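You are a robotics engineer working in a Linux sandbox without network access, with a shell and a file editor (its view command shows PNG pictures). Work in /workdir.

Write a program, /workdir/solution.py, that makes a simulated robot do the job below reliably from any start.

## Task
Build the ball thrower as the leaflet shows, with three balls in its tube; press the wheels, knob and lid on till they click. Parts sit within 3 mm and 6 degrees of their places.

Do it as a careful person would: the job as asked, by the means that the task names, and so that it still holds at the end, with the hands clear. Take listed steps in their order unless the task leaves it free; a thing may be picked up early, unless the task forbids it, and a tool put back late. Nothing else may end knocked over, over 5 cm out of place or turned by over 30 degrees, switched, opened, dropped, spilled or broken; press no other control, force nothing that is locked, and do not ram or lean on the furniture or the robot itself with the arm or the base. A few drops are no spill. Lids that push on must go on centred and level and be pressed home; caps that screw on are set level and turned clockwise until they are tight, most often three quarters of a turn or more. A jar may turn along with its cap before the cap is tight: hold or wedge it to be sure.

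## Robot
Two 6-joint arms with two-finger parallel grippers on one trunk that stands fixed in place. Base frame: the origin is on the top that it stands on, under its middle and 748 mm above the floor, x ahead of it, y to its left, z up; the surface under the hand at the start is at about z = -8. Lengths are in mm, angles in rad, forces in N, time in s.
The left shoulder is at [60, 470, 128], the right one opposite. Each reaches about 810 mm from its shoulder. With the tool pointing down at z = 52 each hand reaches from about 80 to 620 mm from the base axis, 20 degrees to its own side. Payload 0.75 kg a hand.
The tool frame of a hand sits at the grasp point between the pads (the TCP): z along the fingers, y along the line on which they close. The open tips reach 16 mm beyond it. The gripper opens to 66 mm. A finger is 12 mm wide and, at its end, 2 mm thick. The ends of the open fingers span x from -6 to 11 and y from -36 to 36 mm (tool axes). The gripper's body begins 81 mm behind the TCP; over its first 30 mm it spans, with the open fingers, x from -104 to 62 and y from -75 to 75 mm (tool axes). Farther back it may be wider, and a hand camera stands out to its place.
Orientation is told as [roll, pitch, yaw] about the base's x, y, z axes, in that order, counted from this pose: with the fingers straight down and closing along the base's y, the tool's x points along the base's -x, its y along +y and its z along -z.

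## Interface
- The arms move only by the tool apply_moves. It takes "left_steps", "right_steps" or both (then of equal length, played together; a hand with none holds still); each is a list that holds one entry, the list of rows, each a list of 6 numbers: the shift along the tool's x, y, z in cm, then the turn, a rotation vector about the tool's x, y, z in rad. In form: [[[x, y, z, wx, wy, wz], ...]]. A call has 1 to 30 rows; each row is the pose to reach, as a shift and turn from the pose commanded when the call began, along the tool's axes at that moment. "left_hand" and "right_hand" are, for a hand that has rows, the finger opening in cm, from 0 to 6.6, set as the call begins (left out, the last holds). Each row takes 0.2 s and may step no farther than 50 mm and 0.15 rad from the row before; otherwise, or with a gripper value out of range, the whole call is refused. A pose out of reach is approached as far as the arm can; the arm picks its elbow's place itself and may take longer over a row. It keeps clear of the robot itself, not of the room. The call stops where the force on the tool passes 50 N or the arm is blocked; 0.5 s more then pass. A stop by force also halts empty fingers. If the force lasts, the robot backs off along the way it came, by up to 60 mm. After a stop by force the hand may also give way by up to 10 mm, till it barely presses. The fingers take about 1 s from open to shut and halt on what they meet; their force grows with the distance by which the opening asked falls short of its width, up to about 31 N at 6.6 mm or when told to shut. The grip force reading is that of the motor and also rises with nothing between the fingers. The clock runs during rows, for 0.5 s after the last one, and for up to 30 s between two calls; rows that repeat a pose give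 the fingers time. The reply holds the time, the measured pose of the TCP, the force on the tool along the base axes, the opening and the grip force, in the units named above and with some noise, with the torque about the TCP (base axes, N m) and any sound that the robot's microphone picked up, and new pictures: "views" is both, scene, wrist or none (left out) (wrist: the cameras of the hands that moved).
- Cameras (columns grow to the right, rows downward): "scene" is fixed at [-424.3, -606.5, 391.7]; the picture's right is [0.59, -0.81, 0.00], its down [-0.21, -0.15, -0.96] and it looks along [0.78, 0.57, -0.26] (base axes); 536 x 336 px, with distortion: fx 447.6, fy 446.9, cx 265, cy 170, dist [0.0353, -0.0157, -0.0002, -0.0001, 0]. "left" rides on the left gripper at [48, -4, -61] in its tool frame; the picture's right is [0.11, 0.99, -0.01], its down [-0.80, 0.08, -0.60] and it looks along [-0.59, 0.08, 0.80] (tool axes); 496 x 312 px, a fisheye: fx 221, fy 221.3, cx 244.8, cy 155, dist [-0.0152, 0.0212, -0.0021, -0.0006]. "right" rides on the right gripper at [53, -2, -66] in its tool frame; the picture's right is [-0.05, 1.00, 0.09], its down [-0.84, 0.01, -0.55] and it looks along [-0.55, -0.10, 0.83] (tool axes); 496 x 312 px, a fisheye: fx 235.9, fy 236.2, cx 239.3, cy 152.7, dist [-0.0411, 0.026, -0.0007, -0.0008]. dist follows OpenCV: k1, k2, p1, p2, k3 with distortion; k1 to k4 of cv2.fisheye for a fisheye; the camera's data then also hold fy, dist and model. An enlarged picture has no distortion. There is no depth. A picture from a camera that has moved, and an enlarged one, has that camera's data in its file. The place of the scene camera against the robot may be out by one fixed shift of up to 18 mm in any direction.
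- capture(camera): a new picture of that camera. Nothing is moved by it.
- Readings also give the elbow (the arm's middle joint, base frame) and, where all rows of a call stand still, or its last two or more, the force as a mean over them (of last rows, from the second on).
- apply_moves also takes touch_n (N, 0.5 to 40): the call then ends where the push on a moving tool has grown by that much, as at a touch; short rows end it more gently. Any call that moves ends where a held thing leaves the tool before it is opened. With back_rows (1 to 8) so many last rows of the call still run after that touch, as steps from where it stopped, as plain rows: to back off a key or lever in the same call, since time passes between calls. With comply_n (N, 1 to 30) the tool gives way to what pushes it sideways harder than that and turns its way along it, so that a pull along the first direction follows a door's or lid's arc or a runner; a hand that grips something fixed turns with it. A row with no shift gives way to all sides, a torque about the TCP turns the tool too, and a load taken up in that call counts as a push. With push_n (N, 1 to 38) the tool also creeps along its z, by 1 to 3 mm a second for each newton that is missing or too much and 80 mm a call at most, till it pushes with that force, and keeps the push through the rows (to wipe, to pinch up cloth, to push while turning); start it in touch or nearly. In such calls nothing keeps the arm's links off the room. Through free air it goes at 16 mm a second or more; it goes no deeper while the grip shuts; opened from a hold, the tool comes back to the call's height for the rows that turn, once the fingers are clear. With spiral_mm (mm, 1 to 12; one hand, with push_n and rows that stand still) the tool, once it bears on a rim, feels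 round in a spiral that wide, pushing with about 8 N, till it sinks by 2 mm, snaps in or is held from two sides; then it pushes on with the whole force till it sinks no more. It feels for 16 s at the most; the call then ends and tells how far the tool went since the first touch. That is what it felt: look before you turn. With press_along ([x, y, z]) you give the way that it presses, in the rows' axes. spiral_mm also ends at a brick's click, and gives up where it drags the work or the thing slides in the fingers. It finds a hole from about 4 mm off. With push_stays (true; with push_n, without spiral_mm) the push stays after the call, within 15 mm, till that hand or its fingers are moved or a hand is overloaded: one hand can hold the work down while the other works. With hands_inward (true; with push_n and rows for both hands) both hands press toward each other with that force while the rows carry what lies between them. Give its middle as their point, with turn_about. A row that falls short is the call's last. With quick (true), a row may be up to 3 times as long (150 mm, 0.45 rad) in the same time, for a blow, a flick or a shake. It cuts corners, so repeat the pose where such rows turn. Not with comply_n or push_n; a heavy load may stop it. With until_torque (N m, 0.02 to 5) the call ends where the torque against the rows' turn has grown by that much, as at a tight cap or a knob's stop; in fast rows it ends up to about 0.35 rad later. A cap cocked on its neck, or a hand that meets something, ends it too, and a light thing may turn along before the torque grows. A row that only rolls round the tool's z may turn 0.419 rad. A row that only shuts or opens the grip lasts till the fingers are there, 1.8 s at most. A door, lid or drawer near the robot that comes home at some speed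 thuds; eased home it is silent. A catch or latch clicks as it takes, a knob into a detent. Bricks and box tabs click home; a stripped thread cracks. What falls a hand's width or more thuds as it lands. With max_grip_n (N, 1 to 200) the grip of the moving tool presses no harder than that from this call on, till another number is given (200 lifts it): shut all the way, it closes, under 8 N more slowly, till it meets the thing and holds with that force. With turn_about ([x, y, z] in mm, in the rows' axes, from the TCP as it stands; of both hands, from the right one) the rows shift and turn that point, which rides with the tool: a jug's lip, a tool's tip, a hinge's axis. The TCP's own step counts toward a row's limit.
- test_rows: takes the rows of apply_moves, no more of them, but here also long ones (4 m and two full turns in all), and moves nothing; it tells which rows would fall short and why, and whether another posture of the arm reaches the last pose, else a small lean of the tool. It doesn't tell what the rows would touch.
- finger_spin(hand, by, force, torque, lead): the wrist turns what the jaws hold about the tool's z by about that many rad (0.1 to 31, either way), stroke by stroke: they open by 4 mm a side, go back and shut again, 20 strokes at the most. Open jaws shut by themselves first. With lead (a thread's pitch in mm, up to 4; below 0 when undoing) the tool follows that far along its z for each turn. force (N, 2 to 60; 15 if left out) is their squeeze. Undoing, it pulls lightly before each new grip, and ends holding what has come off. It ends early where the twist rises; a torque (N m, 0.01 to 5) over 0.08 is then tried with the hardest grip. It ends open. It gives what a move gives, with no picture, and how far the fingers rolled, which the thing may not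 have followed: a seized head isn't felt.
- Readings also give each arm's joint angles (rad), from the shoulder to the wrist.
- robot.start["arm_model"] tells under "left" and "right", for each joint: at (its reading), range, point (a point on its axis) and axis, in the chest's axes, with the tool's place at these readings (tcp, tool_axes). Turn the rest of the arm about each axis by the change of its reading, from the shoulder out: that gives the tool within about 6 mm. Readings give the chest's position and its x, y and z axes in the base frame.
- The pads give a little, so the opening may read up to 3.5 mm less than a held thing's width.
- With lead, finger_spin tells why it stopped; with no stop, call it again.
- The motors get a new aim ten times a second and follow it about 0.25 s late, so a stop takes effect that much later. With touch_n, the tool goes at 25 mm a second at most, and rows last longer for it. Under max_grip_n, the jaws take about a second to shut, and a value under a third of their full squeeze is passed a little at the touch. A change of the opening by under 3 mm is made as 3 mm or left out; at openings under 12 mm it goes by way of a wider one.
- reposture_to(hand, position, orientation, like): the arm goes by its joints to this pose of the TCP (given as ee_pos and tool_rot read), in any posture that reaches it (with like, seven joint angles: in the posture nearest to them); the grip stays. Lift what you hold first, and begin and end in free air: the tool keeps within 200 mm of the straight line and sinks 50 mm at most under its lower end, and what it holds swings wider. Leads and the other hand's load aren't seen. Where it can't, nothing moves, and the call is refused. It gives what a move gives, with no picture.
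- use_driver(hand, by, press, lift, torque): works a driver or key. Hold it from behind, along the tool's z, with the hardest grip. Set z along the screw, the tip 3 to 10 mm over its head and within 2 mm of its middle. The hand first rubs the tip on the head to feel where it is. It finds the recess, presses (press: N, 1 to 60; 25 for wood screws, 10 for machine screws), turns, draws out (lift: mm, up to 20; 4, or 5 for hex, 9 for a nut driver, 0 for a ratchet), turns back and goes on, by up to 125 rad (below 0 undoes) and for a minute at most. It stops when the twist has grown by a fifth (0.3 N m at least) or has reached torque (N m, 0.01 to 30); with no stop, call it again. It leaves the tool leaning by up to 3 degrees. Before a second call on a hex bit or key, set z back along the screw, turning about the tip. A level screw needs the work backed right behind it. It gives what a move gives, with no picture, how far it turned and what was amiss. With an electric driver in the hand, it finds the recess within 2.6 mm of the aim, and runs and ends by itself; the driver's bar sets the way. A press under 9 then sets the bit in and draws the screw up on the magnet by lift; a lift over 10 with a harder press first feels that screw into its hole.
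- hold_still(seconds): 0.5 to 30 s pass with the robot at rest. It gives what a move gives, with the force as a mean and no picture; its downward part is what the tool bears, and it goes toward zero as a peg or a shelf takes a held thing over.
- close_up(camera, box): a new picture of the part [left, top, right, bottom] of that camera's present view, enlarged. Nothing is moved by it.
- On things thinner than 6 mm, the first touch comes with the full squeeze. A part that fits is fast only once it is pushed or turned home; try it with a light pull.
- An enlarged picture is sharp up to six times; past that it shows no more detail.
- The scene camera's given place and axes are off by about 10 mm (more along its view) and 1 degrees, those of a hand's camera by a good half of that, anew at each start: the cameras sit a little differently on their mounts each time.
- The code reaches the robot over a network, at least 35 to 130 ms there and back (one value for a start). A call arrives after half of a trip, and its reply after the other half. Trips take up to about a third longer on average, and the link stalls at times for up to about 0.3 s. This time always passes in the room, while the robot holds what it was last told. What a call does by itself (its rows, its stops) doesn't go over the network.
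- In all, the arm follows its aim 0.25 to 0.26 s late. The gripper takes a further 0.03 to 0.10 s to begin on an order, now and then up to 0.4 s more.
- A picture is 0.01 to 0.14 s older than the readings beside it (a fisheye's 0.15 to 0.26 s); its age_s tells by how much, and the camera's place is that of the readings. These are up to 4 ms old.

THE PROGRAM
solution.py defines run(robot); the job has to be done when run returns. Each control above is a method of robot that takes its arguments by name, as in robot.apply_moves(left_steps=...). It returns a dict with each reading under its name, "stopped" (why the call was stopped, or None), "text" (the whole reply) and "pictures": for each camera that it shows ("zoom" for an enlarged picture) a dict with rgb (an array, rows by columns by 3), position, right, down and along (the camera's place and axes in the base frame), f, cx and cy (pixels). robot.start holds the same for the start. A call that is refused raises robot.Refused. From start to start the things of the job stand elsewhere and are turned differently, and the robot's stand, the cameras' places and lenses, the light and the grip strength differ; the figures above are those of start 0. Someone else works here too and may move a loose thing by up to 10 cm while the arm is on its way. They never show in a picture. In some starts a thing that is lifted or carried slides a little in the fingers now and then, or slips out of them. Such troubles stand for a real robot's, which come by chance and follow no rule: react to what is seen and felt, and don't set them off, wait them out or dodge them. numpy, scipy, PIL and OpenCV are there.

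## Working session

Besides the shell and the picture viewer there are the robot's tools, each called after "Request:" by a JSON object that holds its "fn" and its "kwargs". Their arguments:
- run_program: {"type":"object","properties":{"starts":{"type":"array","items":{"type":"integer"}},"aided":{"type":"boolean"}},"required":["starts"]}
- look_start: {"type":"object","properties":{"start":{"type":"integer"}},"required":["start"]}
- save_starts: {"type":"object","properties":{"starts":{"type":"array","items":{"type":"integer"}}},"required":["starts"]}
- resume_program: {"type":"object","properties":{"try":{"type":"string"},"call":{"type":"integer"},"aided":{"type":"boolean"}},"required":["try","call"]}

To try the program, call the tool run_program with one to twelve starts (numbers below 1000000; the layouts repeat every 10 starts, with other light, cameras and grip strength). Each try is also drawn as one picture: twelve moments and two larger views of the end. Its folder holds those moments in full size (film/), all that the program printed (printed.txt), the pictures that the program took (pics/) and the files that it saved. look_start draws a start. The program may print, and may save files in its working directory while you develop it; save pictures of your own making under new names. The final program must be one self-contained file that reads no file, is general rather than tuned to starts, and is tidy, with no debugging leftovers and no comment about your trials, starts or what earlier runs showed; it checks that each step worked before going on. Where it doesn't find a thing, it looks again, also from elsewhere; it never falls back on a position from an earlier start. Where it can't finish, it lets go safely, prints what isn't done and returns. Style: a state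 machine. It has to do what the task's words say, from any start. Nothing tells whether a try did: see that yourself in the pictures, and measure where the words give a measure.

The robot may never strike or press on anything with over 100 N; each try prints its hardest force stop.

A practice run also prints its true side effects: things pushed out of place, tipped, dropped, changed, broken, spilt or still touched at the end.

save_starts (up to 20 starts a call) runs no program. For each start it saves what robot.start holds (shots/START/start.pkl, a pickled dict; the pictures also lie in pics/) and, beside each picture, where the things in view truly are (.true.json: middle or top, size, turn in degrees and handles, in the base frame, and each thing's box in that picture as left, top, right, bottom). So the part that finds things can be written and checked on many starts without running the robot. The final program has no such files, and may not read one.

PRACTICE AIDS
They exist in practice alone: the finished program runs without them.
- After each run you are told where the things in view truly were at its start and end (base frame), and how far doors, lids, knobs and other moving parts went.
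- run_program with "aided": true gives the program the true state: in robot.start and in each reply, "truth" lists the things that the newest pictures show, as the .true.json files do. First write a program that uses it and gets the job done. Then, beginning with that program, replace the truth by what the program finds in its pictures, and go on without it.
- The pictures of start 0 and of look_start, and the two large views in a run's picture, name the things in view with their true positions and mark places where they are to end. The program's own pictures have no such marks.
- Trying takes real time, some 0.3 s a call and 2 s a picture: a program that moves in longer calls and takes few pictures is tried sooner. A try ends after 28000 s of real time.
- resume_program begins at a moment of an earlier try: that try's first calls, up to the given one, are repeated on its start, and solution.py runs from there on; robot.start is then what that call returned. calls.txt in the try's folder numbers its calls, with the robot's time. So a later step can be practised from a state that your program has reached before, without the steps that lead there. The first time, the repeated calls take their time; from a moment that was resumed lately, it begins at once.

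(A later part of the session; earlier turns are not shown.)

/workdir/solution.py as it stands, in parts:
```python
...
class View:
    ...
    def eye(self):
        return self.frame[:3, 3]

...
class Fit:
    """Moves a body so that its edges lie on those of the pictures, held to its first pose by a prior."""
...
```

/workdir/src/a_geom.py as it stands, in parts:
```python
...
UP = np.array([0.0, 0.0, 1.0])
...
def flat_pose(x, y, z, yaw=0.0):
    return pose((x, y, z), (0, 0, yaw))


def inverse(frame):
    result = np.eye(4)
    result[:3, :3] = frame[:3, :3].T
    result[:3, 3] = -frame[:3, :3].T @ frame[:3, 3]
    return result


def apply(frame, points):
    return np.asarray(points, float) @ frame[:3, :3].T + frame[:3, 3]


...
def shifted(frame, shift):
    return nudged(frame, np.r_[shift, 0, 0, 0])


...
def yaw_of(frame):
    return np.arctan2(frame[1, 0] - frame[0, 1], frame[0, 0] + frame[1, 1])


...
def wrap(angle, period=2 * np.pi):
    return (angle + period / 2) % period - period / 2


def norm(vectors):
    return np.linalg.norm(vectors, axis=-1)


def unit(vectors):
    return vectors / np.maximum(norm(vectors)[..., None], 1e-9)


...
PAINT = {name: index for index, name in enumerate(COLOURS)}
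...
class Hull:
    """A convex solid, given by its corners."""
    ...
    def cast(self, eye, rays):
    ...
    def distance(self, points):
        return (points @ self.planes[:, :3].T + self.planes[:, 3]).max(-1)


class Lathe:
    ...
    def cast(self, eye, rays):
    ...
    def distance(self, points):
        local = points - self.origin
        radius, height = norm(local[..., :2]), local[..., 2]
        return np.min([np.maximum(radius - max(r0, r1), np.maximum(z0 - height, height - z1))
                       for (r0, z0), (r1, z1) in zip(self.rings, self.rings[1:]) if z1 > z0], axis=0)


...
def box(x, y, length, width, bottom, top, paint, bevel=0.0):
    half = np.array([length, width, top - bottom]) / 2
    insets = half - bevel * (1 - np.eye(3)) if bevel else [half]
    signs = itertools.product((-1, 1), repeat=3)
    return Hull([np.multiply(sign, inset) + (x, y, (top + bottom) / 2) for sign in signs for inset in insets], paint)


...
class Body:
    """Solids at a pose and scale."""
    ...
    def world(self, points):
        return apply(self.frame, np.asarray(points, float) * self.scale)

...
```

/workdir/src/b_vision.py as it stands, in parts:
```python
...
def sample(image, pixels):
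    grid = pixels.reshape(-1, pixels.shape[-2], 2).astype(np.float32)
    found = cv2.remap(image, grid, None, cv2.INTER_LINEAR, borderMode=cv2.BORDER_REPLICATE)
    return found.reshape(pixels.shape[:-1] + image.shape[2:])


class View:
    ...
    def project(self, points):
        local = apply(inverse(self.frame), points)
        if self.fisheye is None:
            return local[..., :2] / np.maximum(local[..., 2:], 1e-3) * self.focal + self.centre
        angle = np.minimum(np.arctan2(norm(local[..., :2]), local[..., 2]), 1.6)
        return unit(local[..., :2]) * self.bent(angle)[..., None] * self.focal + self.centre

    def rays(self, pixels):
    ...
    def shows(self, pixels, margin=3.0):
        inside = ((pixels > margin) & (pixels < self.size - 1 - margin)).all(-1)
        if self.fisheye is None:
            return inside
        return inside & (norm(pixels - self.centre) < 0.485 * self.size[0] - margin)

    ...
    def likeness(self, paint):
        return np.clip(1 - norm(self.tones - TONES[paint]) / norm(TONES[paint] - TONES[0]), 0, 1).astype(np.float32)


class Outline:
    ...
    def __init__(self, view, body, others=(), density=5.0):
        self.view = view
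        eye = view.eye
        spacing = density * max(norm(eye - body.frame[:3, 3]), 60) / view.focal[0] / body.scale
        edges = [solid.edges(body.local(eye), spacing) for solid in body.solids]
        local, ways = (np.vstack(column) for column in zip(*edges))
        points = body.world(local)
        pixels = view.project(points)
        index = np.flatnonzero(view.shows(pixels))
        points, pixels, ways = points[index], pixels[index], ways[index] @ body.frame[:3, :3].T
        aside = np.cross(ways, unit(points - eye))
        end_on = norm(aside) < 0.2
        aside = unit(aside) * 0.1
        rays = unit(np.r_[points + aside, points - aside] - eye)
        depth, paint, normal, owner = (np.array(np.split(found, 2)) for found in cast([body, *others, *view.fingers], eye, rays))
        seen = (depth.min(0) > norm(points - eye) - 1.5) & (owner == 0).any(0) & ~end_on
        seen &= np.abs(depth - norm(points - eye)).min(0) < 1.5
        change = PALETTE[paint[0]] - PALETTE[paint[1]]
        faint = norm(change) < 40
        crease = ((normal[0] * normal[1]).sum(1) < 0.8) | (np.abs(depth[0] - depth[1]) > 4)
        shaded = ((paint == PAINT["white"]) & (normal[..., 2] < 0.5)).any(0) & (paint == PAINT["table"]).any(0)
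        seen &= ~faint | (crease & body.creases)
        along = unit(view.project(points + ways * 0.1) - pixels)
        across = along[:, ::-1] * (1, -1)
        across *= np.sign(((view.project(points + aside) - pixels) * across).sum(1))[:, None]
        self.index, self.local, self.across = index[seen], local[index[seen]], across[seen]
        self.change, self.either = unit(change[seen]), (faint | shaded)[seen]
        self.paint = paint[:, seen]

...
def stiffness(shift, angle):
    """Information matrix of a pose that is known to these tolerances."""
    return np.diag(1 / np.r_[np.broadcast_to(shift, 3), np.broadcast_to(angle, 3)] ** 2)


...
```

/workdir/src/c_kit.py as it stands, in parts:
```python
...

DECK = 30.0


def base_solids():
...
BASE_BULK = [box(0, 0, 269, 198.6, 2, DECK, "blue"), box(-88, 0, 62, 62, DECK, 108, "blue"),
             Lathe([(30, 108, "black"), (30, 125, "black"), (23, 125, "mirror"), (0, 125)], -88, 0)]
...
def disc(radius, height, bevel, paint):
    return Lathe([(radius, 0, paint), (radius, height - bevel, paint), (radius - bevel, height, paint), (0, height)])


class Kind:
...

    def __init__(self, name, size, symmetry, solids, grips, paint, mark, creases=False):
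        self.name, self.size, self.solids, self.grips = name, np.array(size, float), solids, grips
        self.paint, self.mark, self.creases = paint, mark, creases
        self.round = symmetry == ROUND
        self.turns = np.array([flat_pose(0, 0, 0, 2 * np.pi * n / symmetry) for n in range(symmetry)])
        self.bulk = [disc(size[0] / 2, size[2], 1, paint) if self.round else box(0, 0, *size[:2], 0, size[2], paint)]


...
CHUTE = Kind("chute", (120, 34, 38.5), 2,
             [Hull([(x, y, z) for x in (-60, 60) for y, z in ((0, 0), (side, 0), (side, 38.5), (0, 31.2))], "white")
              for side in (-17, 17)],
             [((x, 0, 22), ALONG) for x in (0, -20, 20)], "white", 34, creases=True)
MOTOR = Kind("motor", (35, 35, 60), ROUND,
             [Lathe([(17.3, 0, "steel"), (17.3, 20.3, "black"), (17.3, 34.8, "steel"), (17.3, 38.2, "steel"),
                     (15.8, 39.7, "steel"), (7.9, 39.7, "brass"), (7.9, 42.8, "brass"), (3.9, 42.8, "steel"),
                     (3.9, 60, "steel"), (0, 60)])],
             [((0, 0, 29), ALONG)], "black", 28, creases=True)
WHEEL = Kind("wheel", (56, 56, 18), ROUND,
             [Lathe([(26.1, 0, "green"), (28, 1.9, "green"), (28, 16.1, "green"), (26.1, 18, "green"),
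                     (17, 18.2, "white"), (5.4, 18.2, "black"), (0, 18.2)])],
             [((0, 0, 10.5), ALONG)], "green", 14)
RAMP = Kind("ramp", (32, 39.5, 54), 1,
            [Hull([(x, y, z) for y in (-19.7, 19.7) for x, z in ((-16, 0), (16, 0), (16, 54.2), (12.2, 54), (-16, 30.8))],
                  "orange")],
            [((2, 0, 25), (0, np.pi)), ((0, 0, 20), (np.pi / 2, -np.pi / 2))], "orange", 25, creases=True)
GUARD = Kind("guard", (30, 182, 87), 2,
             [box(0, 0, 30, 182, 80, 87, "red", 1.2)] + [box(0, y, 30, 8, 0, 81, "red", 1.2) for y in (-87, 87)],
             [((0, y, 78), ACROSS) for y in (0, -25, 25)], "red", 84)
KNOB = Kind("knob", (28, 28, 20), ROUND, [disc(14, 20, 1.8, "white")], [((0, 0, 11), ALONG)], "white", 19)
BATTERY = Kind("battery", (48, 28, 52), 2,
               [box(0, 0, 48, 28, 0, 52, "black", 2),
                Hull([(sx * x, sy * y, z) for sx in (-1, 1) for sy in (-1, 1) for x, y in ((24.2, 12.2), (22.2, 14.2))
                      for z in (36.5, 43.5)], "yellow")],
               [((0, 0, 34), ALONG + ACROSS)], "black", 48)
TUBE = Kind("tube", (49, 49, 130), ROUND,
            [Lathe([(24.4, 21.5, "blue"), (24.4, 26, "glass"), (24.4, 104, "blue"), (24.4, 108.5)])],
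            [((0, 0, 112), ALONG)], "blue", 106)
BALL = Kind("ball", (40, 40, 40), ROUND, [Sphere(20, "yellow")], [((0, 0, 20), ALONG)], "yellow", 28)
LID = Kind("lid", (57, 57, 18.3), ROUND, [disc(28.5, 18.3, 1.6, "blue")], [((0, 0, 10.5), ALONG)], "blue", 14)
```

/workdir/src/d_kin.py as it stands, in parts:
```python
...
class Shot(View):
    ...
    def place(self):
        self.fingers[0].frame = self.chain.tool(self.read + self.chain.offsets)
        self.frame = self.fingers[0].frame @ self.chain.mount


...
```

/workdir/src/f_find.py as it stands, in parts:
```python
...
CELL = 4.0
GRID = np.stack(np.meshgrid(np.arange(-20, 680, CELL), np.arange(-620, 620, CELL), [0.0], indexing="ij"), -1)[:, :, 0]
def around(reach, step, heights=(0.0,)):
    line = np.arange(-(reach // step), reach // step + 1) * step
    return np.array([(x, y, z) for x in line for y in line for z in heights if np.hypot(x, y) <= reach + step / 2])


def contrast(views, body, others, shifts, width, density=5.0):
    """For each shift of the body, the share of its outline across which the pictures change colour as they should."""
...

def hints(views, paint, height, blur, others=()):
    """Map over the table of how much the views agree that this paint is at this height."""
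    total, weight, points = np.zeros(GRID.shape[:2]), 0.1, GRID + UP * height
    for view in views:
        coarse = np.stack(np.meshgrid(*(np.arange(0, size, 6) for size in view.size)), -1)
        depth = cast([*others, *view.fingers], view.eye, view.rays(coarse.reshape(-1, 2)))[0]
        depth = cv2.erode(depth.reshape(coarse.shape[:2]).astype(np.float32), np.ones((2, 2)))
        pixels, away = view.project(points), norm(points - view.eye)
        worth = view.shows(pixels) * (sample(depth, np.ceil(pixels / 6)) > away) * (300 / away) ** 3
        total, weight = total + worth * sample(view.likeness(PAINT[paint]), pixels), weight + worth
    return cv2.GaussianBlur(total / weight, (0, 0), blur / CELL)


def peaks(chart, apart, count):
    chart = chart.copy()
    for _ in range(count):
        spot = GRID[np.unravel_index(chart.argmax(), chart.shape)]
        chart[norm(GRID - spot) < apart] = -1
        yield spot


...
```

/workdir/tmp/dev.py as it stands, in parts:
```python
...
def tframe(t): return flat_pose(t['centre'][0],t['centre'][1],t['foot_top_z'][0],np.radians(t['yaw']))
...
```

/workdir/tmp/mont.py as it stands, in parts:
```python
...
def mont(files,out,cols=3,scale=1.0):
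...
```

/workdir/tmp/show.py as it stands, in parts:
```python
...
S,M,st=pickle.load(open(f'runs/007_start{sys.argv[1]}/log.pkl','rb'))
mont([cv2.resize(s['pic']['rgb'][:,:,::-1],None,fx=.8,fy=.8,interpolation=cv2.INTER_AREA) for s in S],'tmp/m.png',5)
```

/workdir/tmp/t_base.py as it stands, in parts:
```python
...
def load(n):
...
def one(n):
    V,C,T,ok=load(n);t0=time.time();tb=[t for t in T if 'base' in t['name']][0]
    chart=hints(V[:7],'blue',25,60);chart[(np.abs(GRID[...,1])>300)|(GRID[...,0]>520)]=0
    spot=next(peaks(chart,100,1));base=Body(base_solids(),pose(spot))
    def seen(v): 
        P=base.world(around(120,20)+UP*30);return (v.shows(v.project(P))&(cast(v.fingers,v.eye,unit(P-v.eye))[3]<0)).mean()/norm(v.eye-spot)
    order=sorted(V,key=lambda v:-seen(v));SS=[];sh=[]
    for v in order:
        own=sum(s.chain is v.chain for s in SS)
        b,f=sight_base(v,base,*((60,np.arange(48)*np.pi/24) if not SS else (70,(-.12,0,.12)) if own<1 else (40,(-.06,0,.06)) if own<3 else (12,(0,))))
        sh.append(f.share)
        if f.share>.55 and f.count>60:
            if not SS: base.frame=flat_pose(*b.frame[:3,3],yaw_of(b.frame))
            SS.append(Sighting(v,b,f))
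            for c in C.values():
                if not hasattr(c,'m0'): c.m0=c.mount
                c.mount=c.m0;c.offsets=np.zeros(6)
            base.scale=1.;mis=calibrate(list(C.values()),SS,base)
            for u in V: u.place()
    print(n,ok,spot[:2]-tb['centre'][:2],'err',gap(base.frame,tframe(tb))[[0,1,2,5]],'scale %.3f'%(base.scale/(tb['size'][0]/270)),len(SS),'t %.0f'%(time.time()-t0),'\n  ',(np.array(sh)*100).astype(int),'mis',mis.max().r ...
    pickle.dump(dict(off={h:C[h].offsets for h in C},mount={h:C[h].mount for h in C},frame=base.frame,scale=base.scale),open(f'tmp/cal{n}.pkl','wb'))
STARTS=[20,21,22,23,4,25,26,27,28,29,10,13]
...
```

```bash
cd /workdir && cat >> src/f_find.py <<'EOF'
class Thing(Body):
    """A part of the kit."""

    def __init__(self, kind, frame, scale):
        super().__init__(kind.solids, frame, scale, kind.creases)
        self.kind = kind

    @property
    def bulk(self):
        return Body(self.kind.bulk, self.frame, self.scale)

    @property
    def middle(self):
        return self.world(UP * self.kind.size[2] / 2)


def best_views(views, points, others, count):
    """The views of one hand that show most of the points from nearest by."""
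    def worth(view):
        clear = cast([*others, *view.fingers], view.eye, unit(points - view.eye))[0] > norm(points - view.eye)
        return (clear & view.shows(view.project(points))).mean() ** 2 / norm(points.mean(0) - view.eye) ** 2

    ranked = sorted(views, key=worth, reverse=True)
    return [view for view in ranked if view.chain is ranked[0].chain][:count]


def agreement(views, thing, others):
    return contrast(views, thing, others, np.zeros((1, 3)), 1.5, density=3)[0]


def match(views, kind, frames, scale, others, reach):
    """The best fit of a kind of part near any of the poses, and how well it agrees with the views."""
    step = 2 if kind.round else 4
    shifts, guesses = around(reach, step), []
    for frame in frames:
        scores = contrast(views, Thing(kind, frame, scale), others, shifts, 0.8 * step)
        guesses.append((scores.max(), shifted(frame, shifts[scores.argmax()])))
    things = [Thing(kind, frame, scale) for _, frame in sorted(guesses, key=lambda guess: -guess[0])[:4]]
    for thing in things:
        Fit(views, thing, stiffness((20, 20, 1.5), (0.003, 0.003, 0.003 if kind.round else 0.3)), others, (5, 3, 2), 3)
    return max(((agreement(views, thing, others), thing) for thing in things), key=lambda pair: pair[0])


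def candidates(views, kind, table, scale, others, count):
    chart = hints(views, kind.paint, table + kind.mark * scale, kind.size[:2].mean() / 4, others)
    for other in others:
        chart[other.distance(GRID + UP * (table + 15)) < 5] = 0
    for spot in peaks(chart, max(36, kind.size[:2].mean() * 0.7), count):
        near = best_views(views, spot + around(kind.size[:2].max() / 2, 10, (table, table + kind.size[2])), others, 4)
        yaws = [0] if kind.round else np.arange(0, 2 * np.pi / len(kind.turns), 12 / kind.size[:2].max())
        frames = [flat_pose(*spot[:2], table + (10 * scale if kind is BALL else 0), yaw) for yaw in yaws]
        yield match(near, kind, frames, scale, others, 16 + kind.size[:2].max() / 4)


EOF
cat > tmp/t_parts.py <<'EOF'
from t_base import *
NAME=dict(chute='chute',motor='motor',wheel='throwing wheel',ramp='ramp',guard='guard',knob='knob',battery='battery',tube='feed tube',ball='practice ball',lid='lid')
def loadcal(n):
    V,C,T,ok=load(n);cal=pickle.load(open(f'tmp/cal{n}.pkl','rb'))
    for h in C: C[h].offsets=cal['off'][h];C[h].mount=cal['mount'][h]
    for v in V: v.place()
    return V,C,T,Body(base_solids(),cal['frame'],cal['scale'])
def one(n):
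    V,C,T,base=loadcal(n);t0=time.time();out=[]
    stand=Body([disc(55,50,1,'steel'),disc(35,400,1,'steel')]+[box(0,s*470,310,200,-20,10,'black') for s in(1,-1)]+[box(10,s*470,250,130,0,128,'black') for s in(1,-1)],np.eye(4))
    others=[Body(BASE_BULK,base.frame,base.scale),stand]
    for kind,cnt in((WHEEL,2),(BALL,3),(GUARD,1),(RAMP,1),(LID,1),(BATTERY,1),(CHUTE,1),(MOTOR,2),(TUBE,1),(KNOB,1)):
        c=list(candidates(V,kind,base.frame[2,3],base.scale,others,cnt+4));tr=[t for t in T if NAME[kind.name] in t['name']];good=[];bad=[]
        for t in tr:
            m=[(i,s,th) for i,(s,th) in enumerate(c) if norm(th.middle-t['centre'])<16]
            if m:
                i,s,th=max(m,key=lambda x:x[1]-x[0]*.01);good.append((i,s,0 if kind.round else abs(wrap(yaw_of(th.frame)-np.radians(t['yaw']),2*np.pi/len(kind.turns)))));others.append(th)
            else: good.append((9,0,0))
        bad=max([s for s,th in c if all(norm(th.middle-t['centre'])>=16 for t in tr)]+[0])
        out.append(f"{kind.name[:4]} r{max(g[0] for g in good)} {min(g[1] for g in good)*100:.0f}/{bad*100:.0f}"+(' YAW' if good[0][2]>.1 else ''))
    print(n,' | '.join(out),'t%.0f'%(time.time()-t0),flush=True)
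if __name__=='__main__':
    import multiprocessing as mp
    mp.Pool(2).map(one,[int(a) for a in sys.argv[1:]] or STARTS,1)
EOF
time python3 tmp/t_parts.py
```

```text
21 whee r1 60/0 | ball r9 0/0 | guar r0 43/18 | ramp r0 58/22 | lid r0 80/0 | batt r9 0/25 | chut r0 43/2 | moto r9 0/33 | tube r9 0/5 | knob r0 60/15 t22
20 whee r1 52/0 | ball r9 0/0 | guar r1 57/19 | ramp r0 60/26 | lid r0 68/0 | batt r9 0/20 | chut r0 48/29 | moto r9 0/30 | tube r9 0/5 | knob r0 61/7 t23
22 whee r1 60/0 | ball r9 0/0 | guar r0 56/31 | ramp r0 56/26 | lid r0 70/18 | batt r9 0/30 | chut r0 52/26 | moto r9 0/16 | tube r9 0/5 | knob r1 57/27 t24
23 whee r1 58/0 | ball r9 0/0 | guar r0 69/35 | ramp r3 65/20 | lid r0 69/15 | batt r9 0/17 | chut r9 0/32 | moto r9 0/10 | tube r9 0/12 | knob r9 0/24 t24
25 whee r1 63/0 | ball r9 0/0 | guar r0 50/14 | ramp r0 46/19 | lid r0 75/15 | batt r9 0/21 | chut r0 40/17 | moto r9 0/11 | tube r9 0/19 | knob r0 58/29 t23
4 whee r1 63/0 | ball r9 0/0 | guar r0 57/23 | ramp r0 56/26 | lid r0 79/12 | batt r9 0/25 | chut r0 44/22 | moto r9 0/31 | tube r9 0/4 | knob r0 49/17 t25
26 whee r1 66/0 | ball r9 0/0 | guar r0 70/14 | ramp r0 59/20 | lid r0 65/12 | batt r9 0/22 | chut r4 50/28 | moto r9 0/12 | tube r9 0/2 | knob r9 0/25 t25
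27 whee r1 54/5 | ball r9 0/0 | guar r0 40/18 | ramp r0 51/26 | lid r0 50/3 | batt r9 0/17 | chut r0 43/31 | moto r9 0/13 | tube r9 0/6 | knob r0 61/22 t25
29 whee r1 74/0 | ball r9 0/0 | guar r1 78/28 | ramp r0 56/23 | lid r0 70/1 | batt r9 0/29 | chut r0 47/11 | moto r9 0/17 | tube r9 0/3 | knob r0 63/9 t24
28 whee r1 60/0 | ball r9 0/0 | guar r0 53/13 | ramp r0 52/23 | lid r0 67/18 | batt r4 49/17 | chut r0 45/15 | moto r9 0/11 | tube r9 0/7 | knob r0 58/16 t25
13 whee r1 70/0 | ball r9 0/0 | guar r0 75/39 | ramp r0 51/19 | lid r0 69/10 | batt r9 0/21 | chut r0 42/21 | moto r9 0/12 | tube r9 0/8 | knob r0 57/19 t23
10 whee r1 57/0 | ball r9 0/0 | guar r1 60/23 | ramp r0 43/23 | lid r0 58/0 | batt r9 0/23 | chut r0 40/19 | moto r9 0/29 | tube r9 0/3 | knob r0 60/13 t25
real	2m27.588s
user	4m47.889s
sys	0m0.569s
```

```bash
cd /workdir && sed -i 's/aside = unit(aside) \* 0.1$/aside = unit(aside) * 0.02/' src/b_vision.py && cat > tmp/t_hint.py <<'EOF'
from t_parts import *
ims=[]
for n in(26,4):
    V,C,T,base=loadcal(n);others=[Body(BASE_BULK,base.frame,base.scale)]
    for paint,h,name in(('black',48,'battery'),('yellow',40,'battery'),('black',28,'motor'),('brass',42,'motor'),('blue',106,'feed'),('blue',24,'feed'),('white',19,'knob'),('white',34,'chute')):
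        c=hints(V,paint,base.frame[2,3]+h*base.scale,1,others);im=cv2.cvtColor(cv2.resize((np.sqrt(c)*255).astype(np.uint8),None,fx=1.55,fy=1.55),cv2.COLOR_GRAY2BGR)
        for t in T:
            if name in t['name']: cv2.circle(im,(int((t['centre'][1]+620)/4*1.55),int((t['centre'][0]+20)/4*1.55)),24,(0,0,255),1)
        cv2.putText(im,f'{n} {paint} {h}',(5,260),0,.5,(0,255,255));ims.append(im)
mont(ims,'tmp/m.png',4)
EOF
python3 tmp/t_hint.py
```

```text
(no output)
```

View /workdir/tmp/m.png

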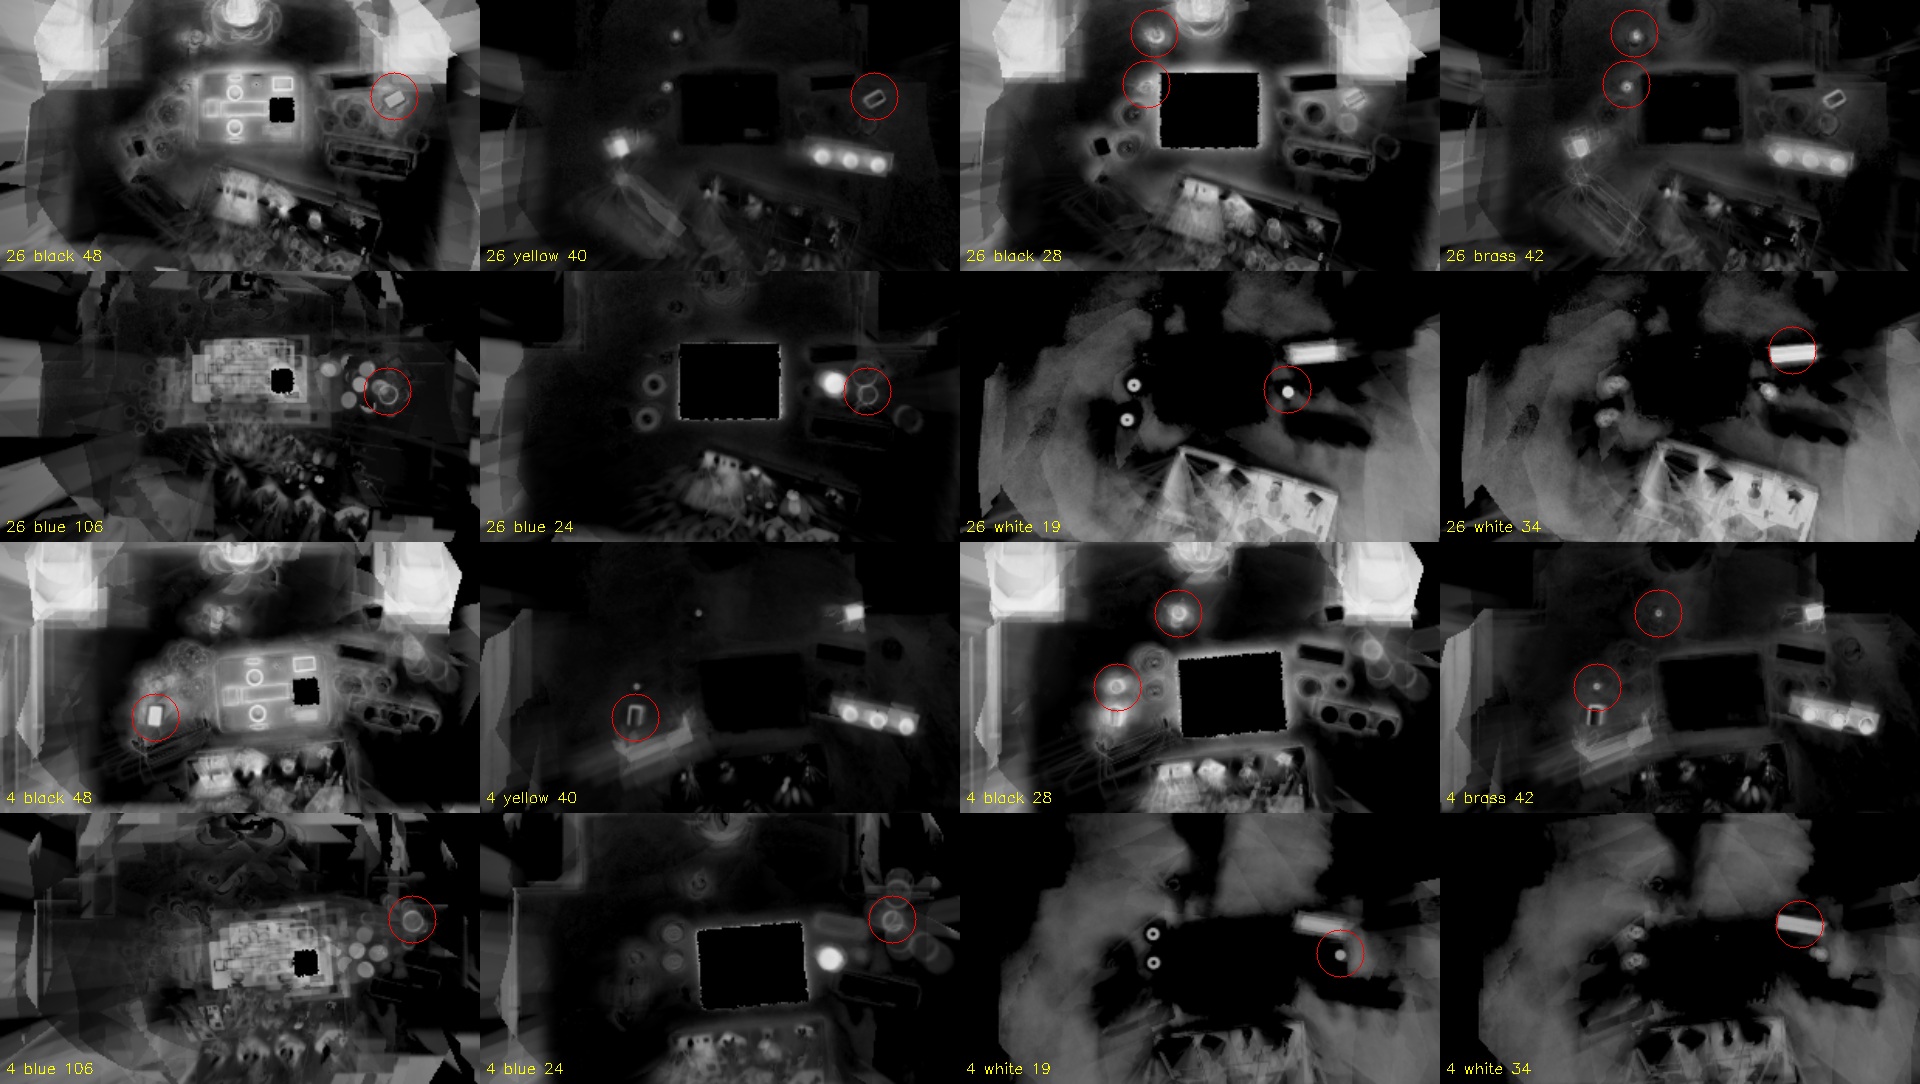

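```bash
cd /workdir && cat > tmp/t_leaf.py <<'EOF'
from t_parts import *
def depth_image(view,others):
    coarse = np.stack(np.meshgrid(*(np.arange(3, size, 6) for size in view.size)), -1)
    depth = cast([*others, *view.fingers], view.eye, view.rays(coarse.reshape(-1, 2)))[0].reshape(coarse.shape[:2])
    depth = cv2.erode((depth*view.shows(coarse,0)).astype(np.float32), np.ones((3, 3)))
    return cv2.resize(depth,tuple(view.size),interpolation=cv2.INTER_NEAREST)
def one(n):
    V,C,T,base=loadcal(n);others=[Body(BASE_BULK,base.frame,base.scale)];t0=time.time();F=[]
    for v in V:
        g=np.log(v.smooth[...,0]+14);F.append(np.clip(cv2.GaussianBlur(g,(0,0),2)-cv2.GaussianBlur(g,(0,0),6),-.15,.15)*(depth_image(v,others)>1000))
    u,w=np.meshgrid(np.arange(-350,351,10.),np.arange(30,200,10.))
    def sc(x,yaw,lean,img=False):
        P=apply(flat_pose(x,base.frame[1,3],base.frame[2,3],yaw),np.stack([w*np.tan(lean),u,w],-1));f=np.array([sample(f,v.project(P))*v.shows(v.project(P)) for v,f in zip(V,F)])
        s=f.sum(0)**2-(f**2).sum(0);return (s,f.sum(0)) if img else s.sum()
    G=[(x,y,.58) for x in base.frame[0,3]+np.arange(90,280,10) for y in np.arange(-.4,.41,.05)];s=[sc(*g) for g in G];b=G[np.argmax(s)]
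    from scipy.optimize import minimize
    r=minimize(lambda p:-sc(*(np.array(b)+p*[10,.05,.05])),np.zeros(3),method='Nelder-Mead',options=dict(initial_simplex=np.r_[np.zeros((1,3)),np.eye(3)],maxfev=80));p=np.array(b)+r.x*[10,.05,.05]
    S,I=sc(*p,True);prof=np.convolve(np.sqrt(np.maximum(S.sum(0),0)),np.ones(38),'same');c=u[0,prof.argmax()]
    print(n,np.array(b),p,'ctr',apply(flat_pose(p[0],base.frame[1,3],0,p[1]),(95,c,0)),'gap %.0f'%(p[0]-base.frame[0,3]),'%.0f %.0f'%(max(s),np.median(s)),[(t['centre'],t['yaw'],t['size']) for t in T if 'leaf' in t['name']],'t%.0f'%(time.time()-t0))
    return cv2.cvtColor(cv2.resize(np.clip(np.r_[I*100+128,S*200],0,255).astype(np.uint8),None,fx=6,fy=6),cv2.COLOR_GRAY2BGR)
import multiprocessing as mp
mont(mp.Pool(2).map(one,STARTS,1),'tmp/m.png',4)
EOF
python3 tmp/t_leaf.py
```

```text
21 [460.15   0.1    0.58] [470.45   0.09   0.52] ctr [558.11 133.6    0.  ] gap 130 431 77 [([566.0, 166.0, 135.0], -85.0, [441.0, 202.0, 279.0])] t3
23 [432.54  -0.05   0.58] [438.51  -0.08   0.52] ctr [537.85  58.72   0.  ] gap 146 720 130 [([535.0, 60.0, 118.0], -95.0, [390.0, 179.0, 246.0])] t3
4 [531.22   0.15   0.58] [541.13   0.13   0.5 ] ctr [640.38  51.49   0.  ] gap 170 382 123 [([635.0, 88.0, 118.0], -83.0, [391.0, 179.0, 247.0])] t3
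26 [452.37  -0.35   0.58] [462.94  -0.29   0.52] ctr [582.6   90.55   0.  ] gap 201 477 106 [] t3
28 [510.07  -0.     0.58] [513.59  -0.01   0.51] ctr [608.23   9.79   0.  ] gap 244 572 129 [([610.0, -2.0, 126.0], -90.0, [413.0, 189.0, 261.0])] t3
10 [451.66  -0.1    0.58] [457.62  -0.09   0.53] ctr [559.5  111.55   0.  ] gap 156 423 100 [([563.0, 123.0, 117.0], -96.0, [395.0, 181.0, 249.0])] t3
20 [451.19  -0.1    0.58] [457.53  -0.1    0.52] ctr [559.13  99.79   0.  ] gap 156 411 88 [([563.0, 123.0, 117.0], -96.0, [395.0, 181.0, 249.0])] t3
22 [521.56  -0.05   0.58] [532.56  -0.06   0.5 ] ctr [622.51 -49.32   0.  ] gap 211 528 145 [([621.0, -37.0, 127.0], -93.0, [411.0, 189.0, 260.0])] t3
25 [490.57  -0.05   0.58] [493.28  -0.02   0.51] ctr [587.33 -50.22   0.  ] gap 123 392 50 [([593.0, -53.0, 136.0], -92.0, [443.0, 203.0, 280.0])] t3
27 [557.96  -0.     0.58] [565.99  -0.01   0.49] ctr [659.51 -48.94   0.  ] gap 198 350 100 [] t3
29 [509.42  -0.     0.58] [522.42  -0.01   0.51] ctr [617.53  56.22   0.  ] gap 203 427 131 [] t3
13 [432.69  -0.05   0.58] [439.06  -0.08   0.52] ctr [538.45  59.01   0.  ] gap 146 721 112 [([535.0, 60.0, 118.0], -95.0, [390.0, 179.0, 246.0])] t3
```

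```bash
cd /workdir && python3 - <<'EOF'
p='src/f_find.py';s=open(p).read()
a=s.index('def hints');b=s.index('def peaks')
s=s[:a]+'''def depth_image(view, others):
    coarse = np.stack(np.meshgrid(*(np.arange(3, size, 6) for size in view.size)), -1)
    depth = cast([*others, *view.fingers], view.eye, view.rays(coarse.reshape(-1, 2)))[0].reshape(coarse.shape[:2])
    depth = cv2.erode((depth * view.shows(coarse, 0)).astype(np.float32), np.ones((3, 3)))
    return cv2.resize(depth, tuple(view.size), interpolation=cv2.INTER_NEAREST)


def hints(views, marks, table, scale, blur, others=()):
    """Map over the table of how well the views agree on the marks: patches of a paint, at a height, of a width."""
    chart, depths = 1.0, [depth_image(view, others) for view in views]
    for paint, height, width in marks:
        total, weight, points = 0.0, 0.1, GRID + UP * (table + height * scale)
        for view, depth in zip(views, depths):
            pixels, away = view.project(points), norm(points - view.eye)
            worth = view.shows(pixels) * (sample(depth, pixels) > away) * (300 / away) ** 3
            total, weight = total + worth * sample(view.likeness(PAINT[paint]), pixels), weight + worth
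        window = np.ones((2 * int(0.6 * width / CELL) + 3,) * 2, np.uint8)
        chart = chart * cv2.GaussianBlur(cv2.morphologyEx(total / weight, cv2.MORPH_TOPHAT, window), (0, 0), blur / CELL)
    return chart


'''+s[b:]
s=s.replace('''    chart = hints(views, kind.paint, table + kind.mark * scale, kind.size[:2].mean() / 4, others)
''','''    chart = hints(views, kind.marks, table, scale, kind.size[:2].mean() / 3, others)
''')
s=s.replace('''class Thing(Body):''','''def find_leaflet(views, base):
    """The leaning sheet behind the base, as the plane on which the views agree about its print."""
    prints = []
    for view in views:
        level = np.log(view.smooth[..., 0] + 14)
        detail = np.clip(cv2.GaussianBlur(level, (0, 0), 2) - cv2.GaussianBlur(level, (0, 0), 6), -0.15, 0.15)
        prints.append(detail * (depth_image(view, [base]) > 1000))
    across, height = np.meshgrid(np.arange(-380, 381, 10.0), np.arange(30, 200, 14.0))
    sheet = np.stack([height * LEAFLET_SLOPE, across, height], -1)

    def sharpness(frame):
        pixels = [view.project(apply(frame, sheet)) for view in views]
        seen = np.array([sample(image, at) * view.shows(at) for view, image, at in zip(views, prints, pixels)])
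        return (seen.sum(0) ** 2 - (seen ** 2).sum(0)).sum(0)

    frame = max((flat_pose(*base.frame[:3, 3] + (x, 0, 0), yaw) for x in range(90, 320, 12) for yaw in np.arange(-8, 9) * 0.06),
                key=lambda frame: sharpness(frame).sum())
    mass = np.cumsum(np.maximum(sharpness(frame), 0))
    ends = np.interp((0.04, 0.96), mass / max(mass[-1], 1e-6), across[0]) + (-60, 60)
    section = ((-8, 0), (190, 0), (285 * LEAFLET_SLOPE - 8, 285), (190, 285))
    return Body([Hull([(x, y, z) for y in ends for x, z in section], "paper")], frame)


class Thing(Body):''')
open(p,'w').write(s)
p='src/c_kit.py';s=open(p).read()
s=s.replace('''solids, grips, paint, mark, creases=False):''','''solids, grips, marks, creases=False):''')
s=s.replace('''self.paint, self.mark, self.creases = paint, mark, creases''','''self.marks, self.creases, paint = marks, creases, marks[0][0]''')
for a,b in (('"white", 34,','[("white", 34, 34)],'),('"black", 28,','[("black", 28, 35), ("brass", 42, 16)],'),('"green", 14)','[("green", 14, 56)])'),('"orange", 25,','[("orange", 25, 44)],'),
            ('"red", 84)','[("red", 84, 30)])'),('"white", 19)','[("white", 19, 28)])'),('"black", 48)','[("black", 50, 28), ("yellow", 40, 10)])'),('"blue", 106)','[("blue", 106, 8), ("blue", 24, 8)])'),
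            ('"yellow", 28)','[("yellow", 28, 40)])'),('"blue", 14)','[("blue", 14, 57)])')):
    assert a in s,a; s=s.replace(a,b)
s=s.replace('DECK = 30.0\n','DECK = 30.0\nLEAFLET_SLOPE = 0.566\n')
open(p,'w').write(s)
p='tmp/t_parts.py';s=open(p).read()
s=s.replace("stand]\n","stand];others.append(find_leaflet(V,others[0]));c=others[-1].world(others[-1].solids[0].corners);out.append(str((c[[0,4],1]+c[[1,5],1])//2)+str([(t['centre'][1]-t['size'][0]//2,t['centre'][1]+t['size'][0]//2) for t in T if 'leaf' in t['name']]))\n")
open(p,'w').write(s)
p='tmp/t_base.py';s=open(p).read()
s=s.replace("hints(V[:7],'blue',25,60)","hints(V,[('blue',25,200)],0,1,60)")
open(p,'w').write(s)
EOF
time python3 tmp/t_parts.py
```

```text
20 [-333.  248.][(-74.0, 320.0)] | whee r1 52/0 | ball r2 40/28 | guar r9 0/16 | ramp r0 60/16 | lid r1 68/0 | batt r1 40/9 | chut r0 48/31 | moto r4 37/26 | tube r9 0/2 | knob r0 59/14 t25
21 [-128.  323.][(-54.0, 386.0)] | whee r1 60/0 | ball r2 32/21 | guar r0 42/17 | ramp r0 59/17 | lid r0 80/0 | batt r0 44/6 | chut r0 43/17 | moto r9 0/25 | tube r9 0/9 | knob r0 56/19 t27
22 [-300.  184.][(-242.0, 168.0)] | whee r1 59/0 | ball r2 62/26 | guar r0 55/6 | ramp r0 56/23 | lid r0 70/0 | batt r0 32/9 | chut r0 52/23 | moto r2 39/21 | tube r9 0/5 | knob r0 53/37 t25
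23 [-178.  301.][(-135.0, 255.0)] | whee r1 59/0 | ball r3 37/42 | guar r0 68/13 | ramp r0 65/13 | lid r1 72/0 | batt r0 22/6 | chut r2 47/37 | moto r5 35/22 | tube r9 0/13 | knob r0 64/22 t26
4 [-249.  222.][(-107.0, 283.0)] | whee r1 63/0 | ball r2 41/24 | guar r0 58/28 | ramp r0 56/19 | lid r1 81/0 | batt r0 51/16 | chut r0 44/20 | moto r2 44/28 | tube r9 0/3 | knob r0 46/18 t27
25 [-311.  167.][(-274.0, 168.0)] | whee r1 63/0 | ball r2 31/9 | guar r0 50/6 | ramp r0 46/14 | lid r2 85/5 | batt r0 50/15 | chut r0 41/22 | moto r3 40/19 | tube r9 0/4 | knob r0 56/22 t26
26 [-139.  256.][] | whee r1 67/0 | ball r3 34/24 | guar r0 69/17 | ramp r0 59/14 | lid r0 66/0 | batt r0 29/11 | chut r0 50/28 | moto r1 39/24 | tube r3 10/4 | knob r0 60/22 t27
27 [-300.  190.][] | whee r1 53/0 | ball r2 43/18 | guar r0 39/4 | ramp r0 51/21 | lid r0 50/12 | batt r1 34/15 | chut r0 44/30 | moto r4 40/26 | tube r4 8/9 | knob r0 59/11 t28
28 [-271.  301.][(-208.0, 204.0)] | whee r1 60/0 | ball r2 45/17 | guar r0 53/20 | ramp r0 52/20 | lid r1 70/0 | batt r0 45/8 | chut r0 46/29 | moto r2 44/23 | tube r9 0/4 | knob r0 55/15 t30
29 [-185.  264.][] | whee r1 74/0 | ball r2 36/21 | guar r3 80/23 | ramp r1 57/26 | lid r0 71/0 | batt r3 42/14 | chut r0 48/22 | moto r3 44/26 | tube r9 0/6 | knob r0 59/12 t28
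10 [-359.  237.][(-74.0, 320.0)] | whee r1 57/0 | ball r2 28/12 | guar r0 61/8 | ramp r0 43/21 | lid r0 58/0 | batt r1 35/7 | chut r0 41/28 | moto r4 39/26 | tube r9 0/9 | knob r0 58/13 t28
13 [-179.  274.][(-135.0, 255.0)] | whee r1 70/0 | ball r2 33/13 | guar r0 75/0 | ramp r0 51/15 | lid r0 69/0 | batt r0 31/14 | chut r0 42/28 | moto r2 45/24 | tube r9 0/8 | knob r0 56/13 t28
real	2m46.039s
user	5m27.482s
sys	0m0.606s
```

```bash
cd /workdir && cat > tmp/t_pal.py <<'EOF'
from t_parts import *
KINDS=[WHEEL,BALL,GUARD,RAMP,LID,BATTERY,CHUTE,MOTOR,TUBE,KNOB]
def one(n):
    V,C,T,base=loadcal(n);R=[];ims=[];E=base.frame@inverse(tframe([t for t in T if 'base' in t['name']][0]))
    things=[Thing(k,E@tframe(t),base.scale) for k in KINDS for t in T if NAME[k.name] in t['name']]
    for th in things:
        oth=[o for o in things if o is not th]+[Body(BASE_BULK,base.frame,base.scale)]
        near=best_views(V,th.middle+around(20,10),oth,3)
        th.frame=match(near,th.kind,[th.frame],th.scale,oth,10)[1].frame
        for v in near:
            c=v.project(th.middle);h=int(th.kind.size.max()*.75*v.focal[0]/norm(v.eye-th.middle))+3
            px=np.stack(np.meshgrid(np.arange(-h,h),np.arange(-h,h)),-1)+c
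            d,p,nn,o=cast([th]+oth+v.fingers,v.eye,v.rays(px.reshape(-1,2)));t=sample(v.tones,px).reshape(-1,3);ok=v.shows(px).ravel()&(o==0)
            for pp in set(p[ok]):
                for up in(0,1):
                    m=ok&(p==pp)&((np.abs(nn[:,2])>.5)==up)
                    if m.sum()>3: R.append((th.kind.name,list(PAINT)[pp],up,np.median(t[m],0)))
        ims.append(cv2.resize(sample(v.rgb,px).astype(np.uint8)[:,:,::-1],(140,140),interpolation=cv2.INTER_CUBIC))
    return R,ims
import multiprocessing as mp
O=mp.Pool(2).map(one,STARTS,1);R=sum([o[0] for o in O],[]);mont(sum([o[1] for o in O[::2]],[]),'tmp/m.png',14)
for k in sorted({r[:3] for r in R}):
    t=np.array([r[3] for r in R if r[:3]==k]);lv=t+1.5*t.mean(1,keepdims=True);print(k,len(t),(np.exp(np.median(lv,0))-14).round(),'sd lum %.2f chroma %.2f'%(lv.mean(1).std(),norm((lv-lv.mean(1,keepdims=True)).std(0))))
EOF
python3 tmp/t_pal.py
```

```text
('ball', 'yellow', 0) 108 [162. 142.  36.] sd lum 0.15 chroma 0.22
('ball', 'yellow', 1) 108 [194. 181.  49.] sd lum 0.12 chroma 0.21
('battery', 'black', 0) 33 [63. 57. 47.] sd lum 0.21 chroma 0.07
('battery', 'black', 1) 36 [67. 67. 66.] sd lum 0.10 chroma 0.03
('battery', 'yellow', 0) 33 [108.  92.  51.] sd lum 0.17 chroma 0.19
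('battery', 'yellow', 1) 29 [99. 90. 58.] sd lum 0.16 chroma 0.18
('chute', 'white', 0) 31 [150. 148. 141.] sd lum 0.14 chroma 0.02
('chute', 'white', 1) 36 [201. 199. 201.] sd lum 0.09 chroma 0.04
('guard', 'red', 0) 35 [122.  51.  44.] sd lum 0.18 chroma 0.21
('guard', 'red', 1) 36 [185.  62.  55.] sd lum 0.14 chroma 0.24
('knob', 'white', 0) 36 [130. 129. 121.] sd lum 0.16 chroma 0.02
('knob', 'white', 1) 36 [203. 204. 197.] sd lum 0.10 chroma 0.04
('lid', 'blue', 0) 35 [ 56.  70. 102.] sd lum 0.18 chroma 0.13
('lid', 'blue', 1) 36 [ 53.  89. 155.] sd lum 0.09 chroma 0.14
('motor', 'black', 0) 72 [58. 57. 51.] sd lum 0.22 chroma 0.03
('motor', 'brass', 0) 69 [95. 82. 57.] sd lum 0.30 chroma 0.11
('motor', 'brass', 1) 72 [100.  84.  52.] sd lum 0.26 chroma 0.09
('motor', 'steel', 0) 72 [87. 84. 75.] sd lum 0.11 chroma 0.02
('motor', 'steel', 1) 72 [101.  93.  86.] sd lum 0.33 chroma 0.07
('ramp', 'orange', 0) 36 [130.  71.  32.] sd lum 0.19 chroma 0.22
('ramp', 'orange', 1) 36 [185. 104.  33.] sd lum 0.11 chroma 0.28
('tube', 'blue', 0) 36 [86. 91. 98.] sd lum 0.08 chroma 0.05
('wheel', 'black', 1) 72 [80. 93. 78.] sd lum 0.24 chroma 0.07
('wheel', 'green', 0) 72 [37. 73. 43.] sd lum 0.19 chroma 0.10
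('wheel', 'green', 1) 72 [ 53. 122.  61.] sd lum 0.12 chroma 0.08
('wheel', 'white', 1) 72 [191. 196. 191.] sd lum 0.13 chroma 0.04
```

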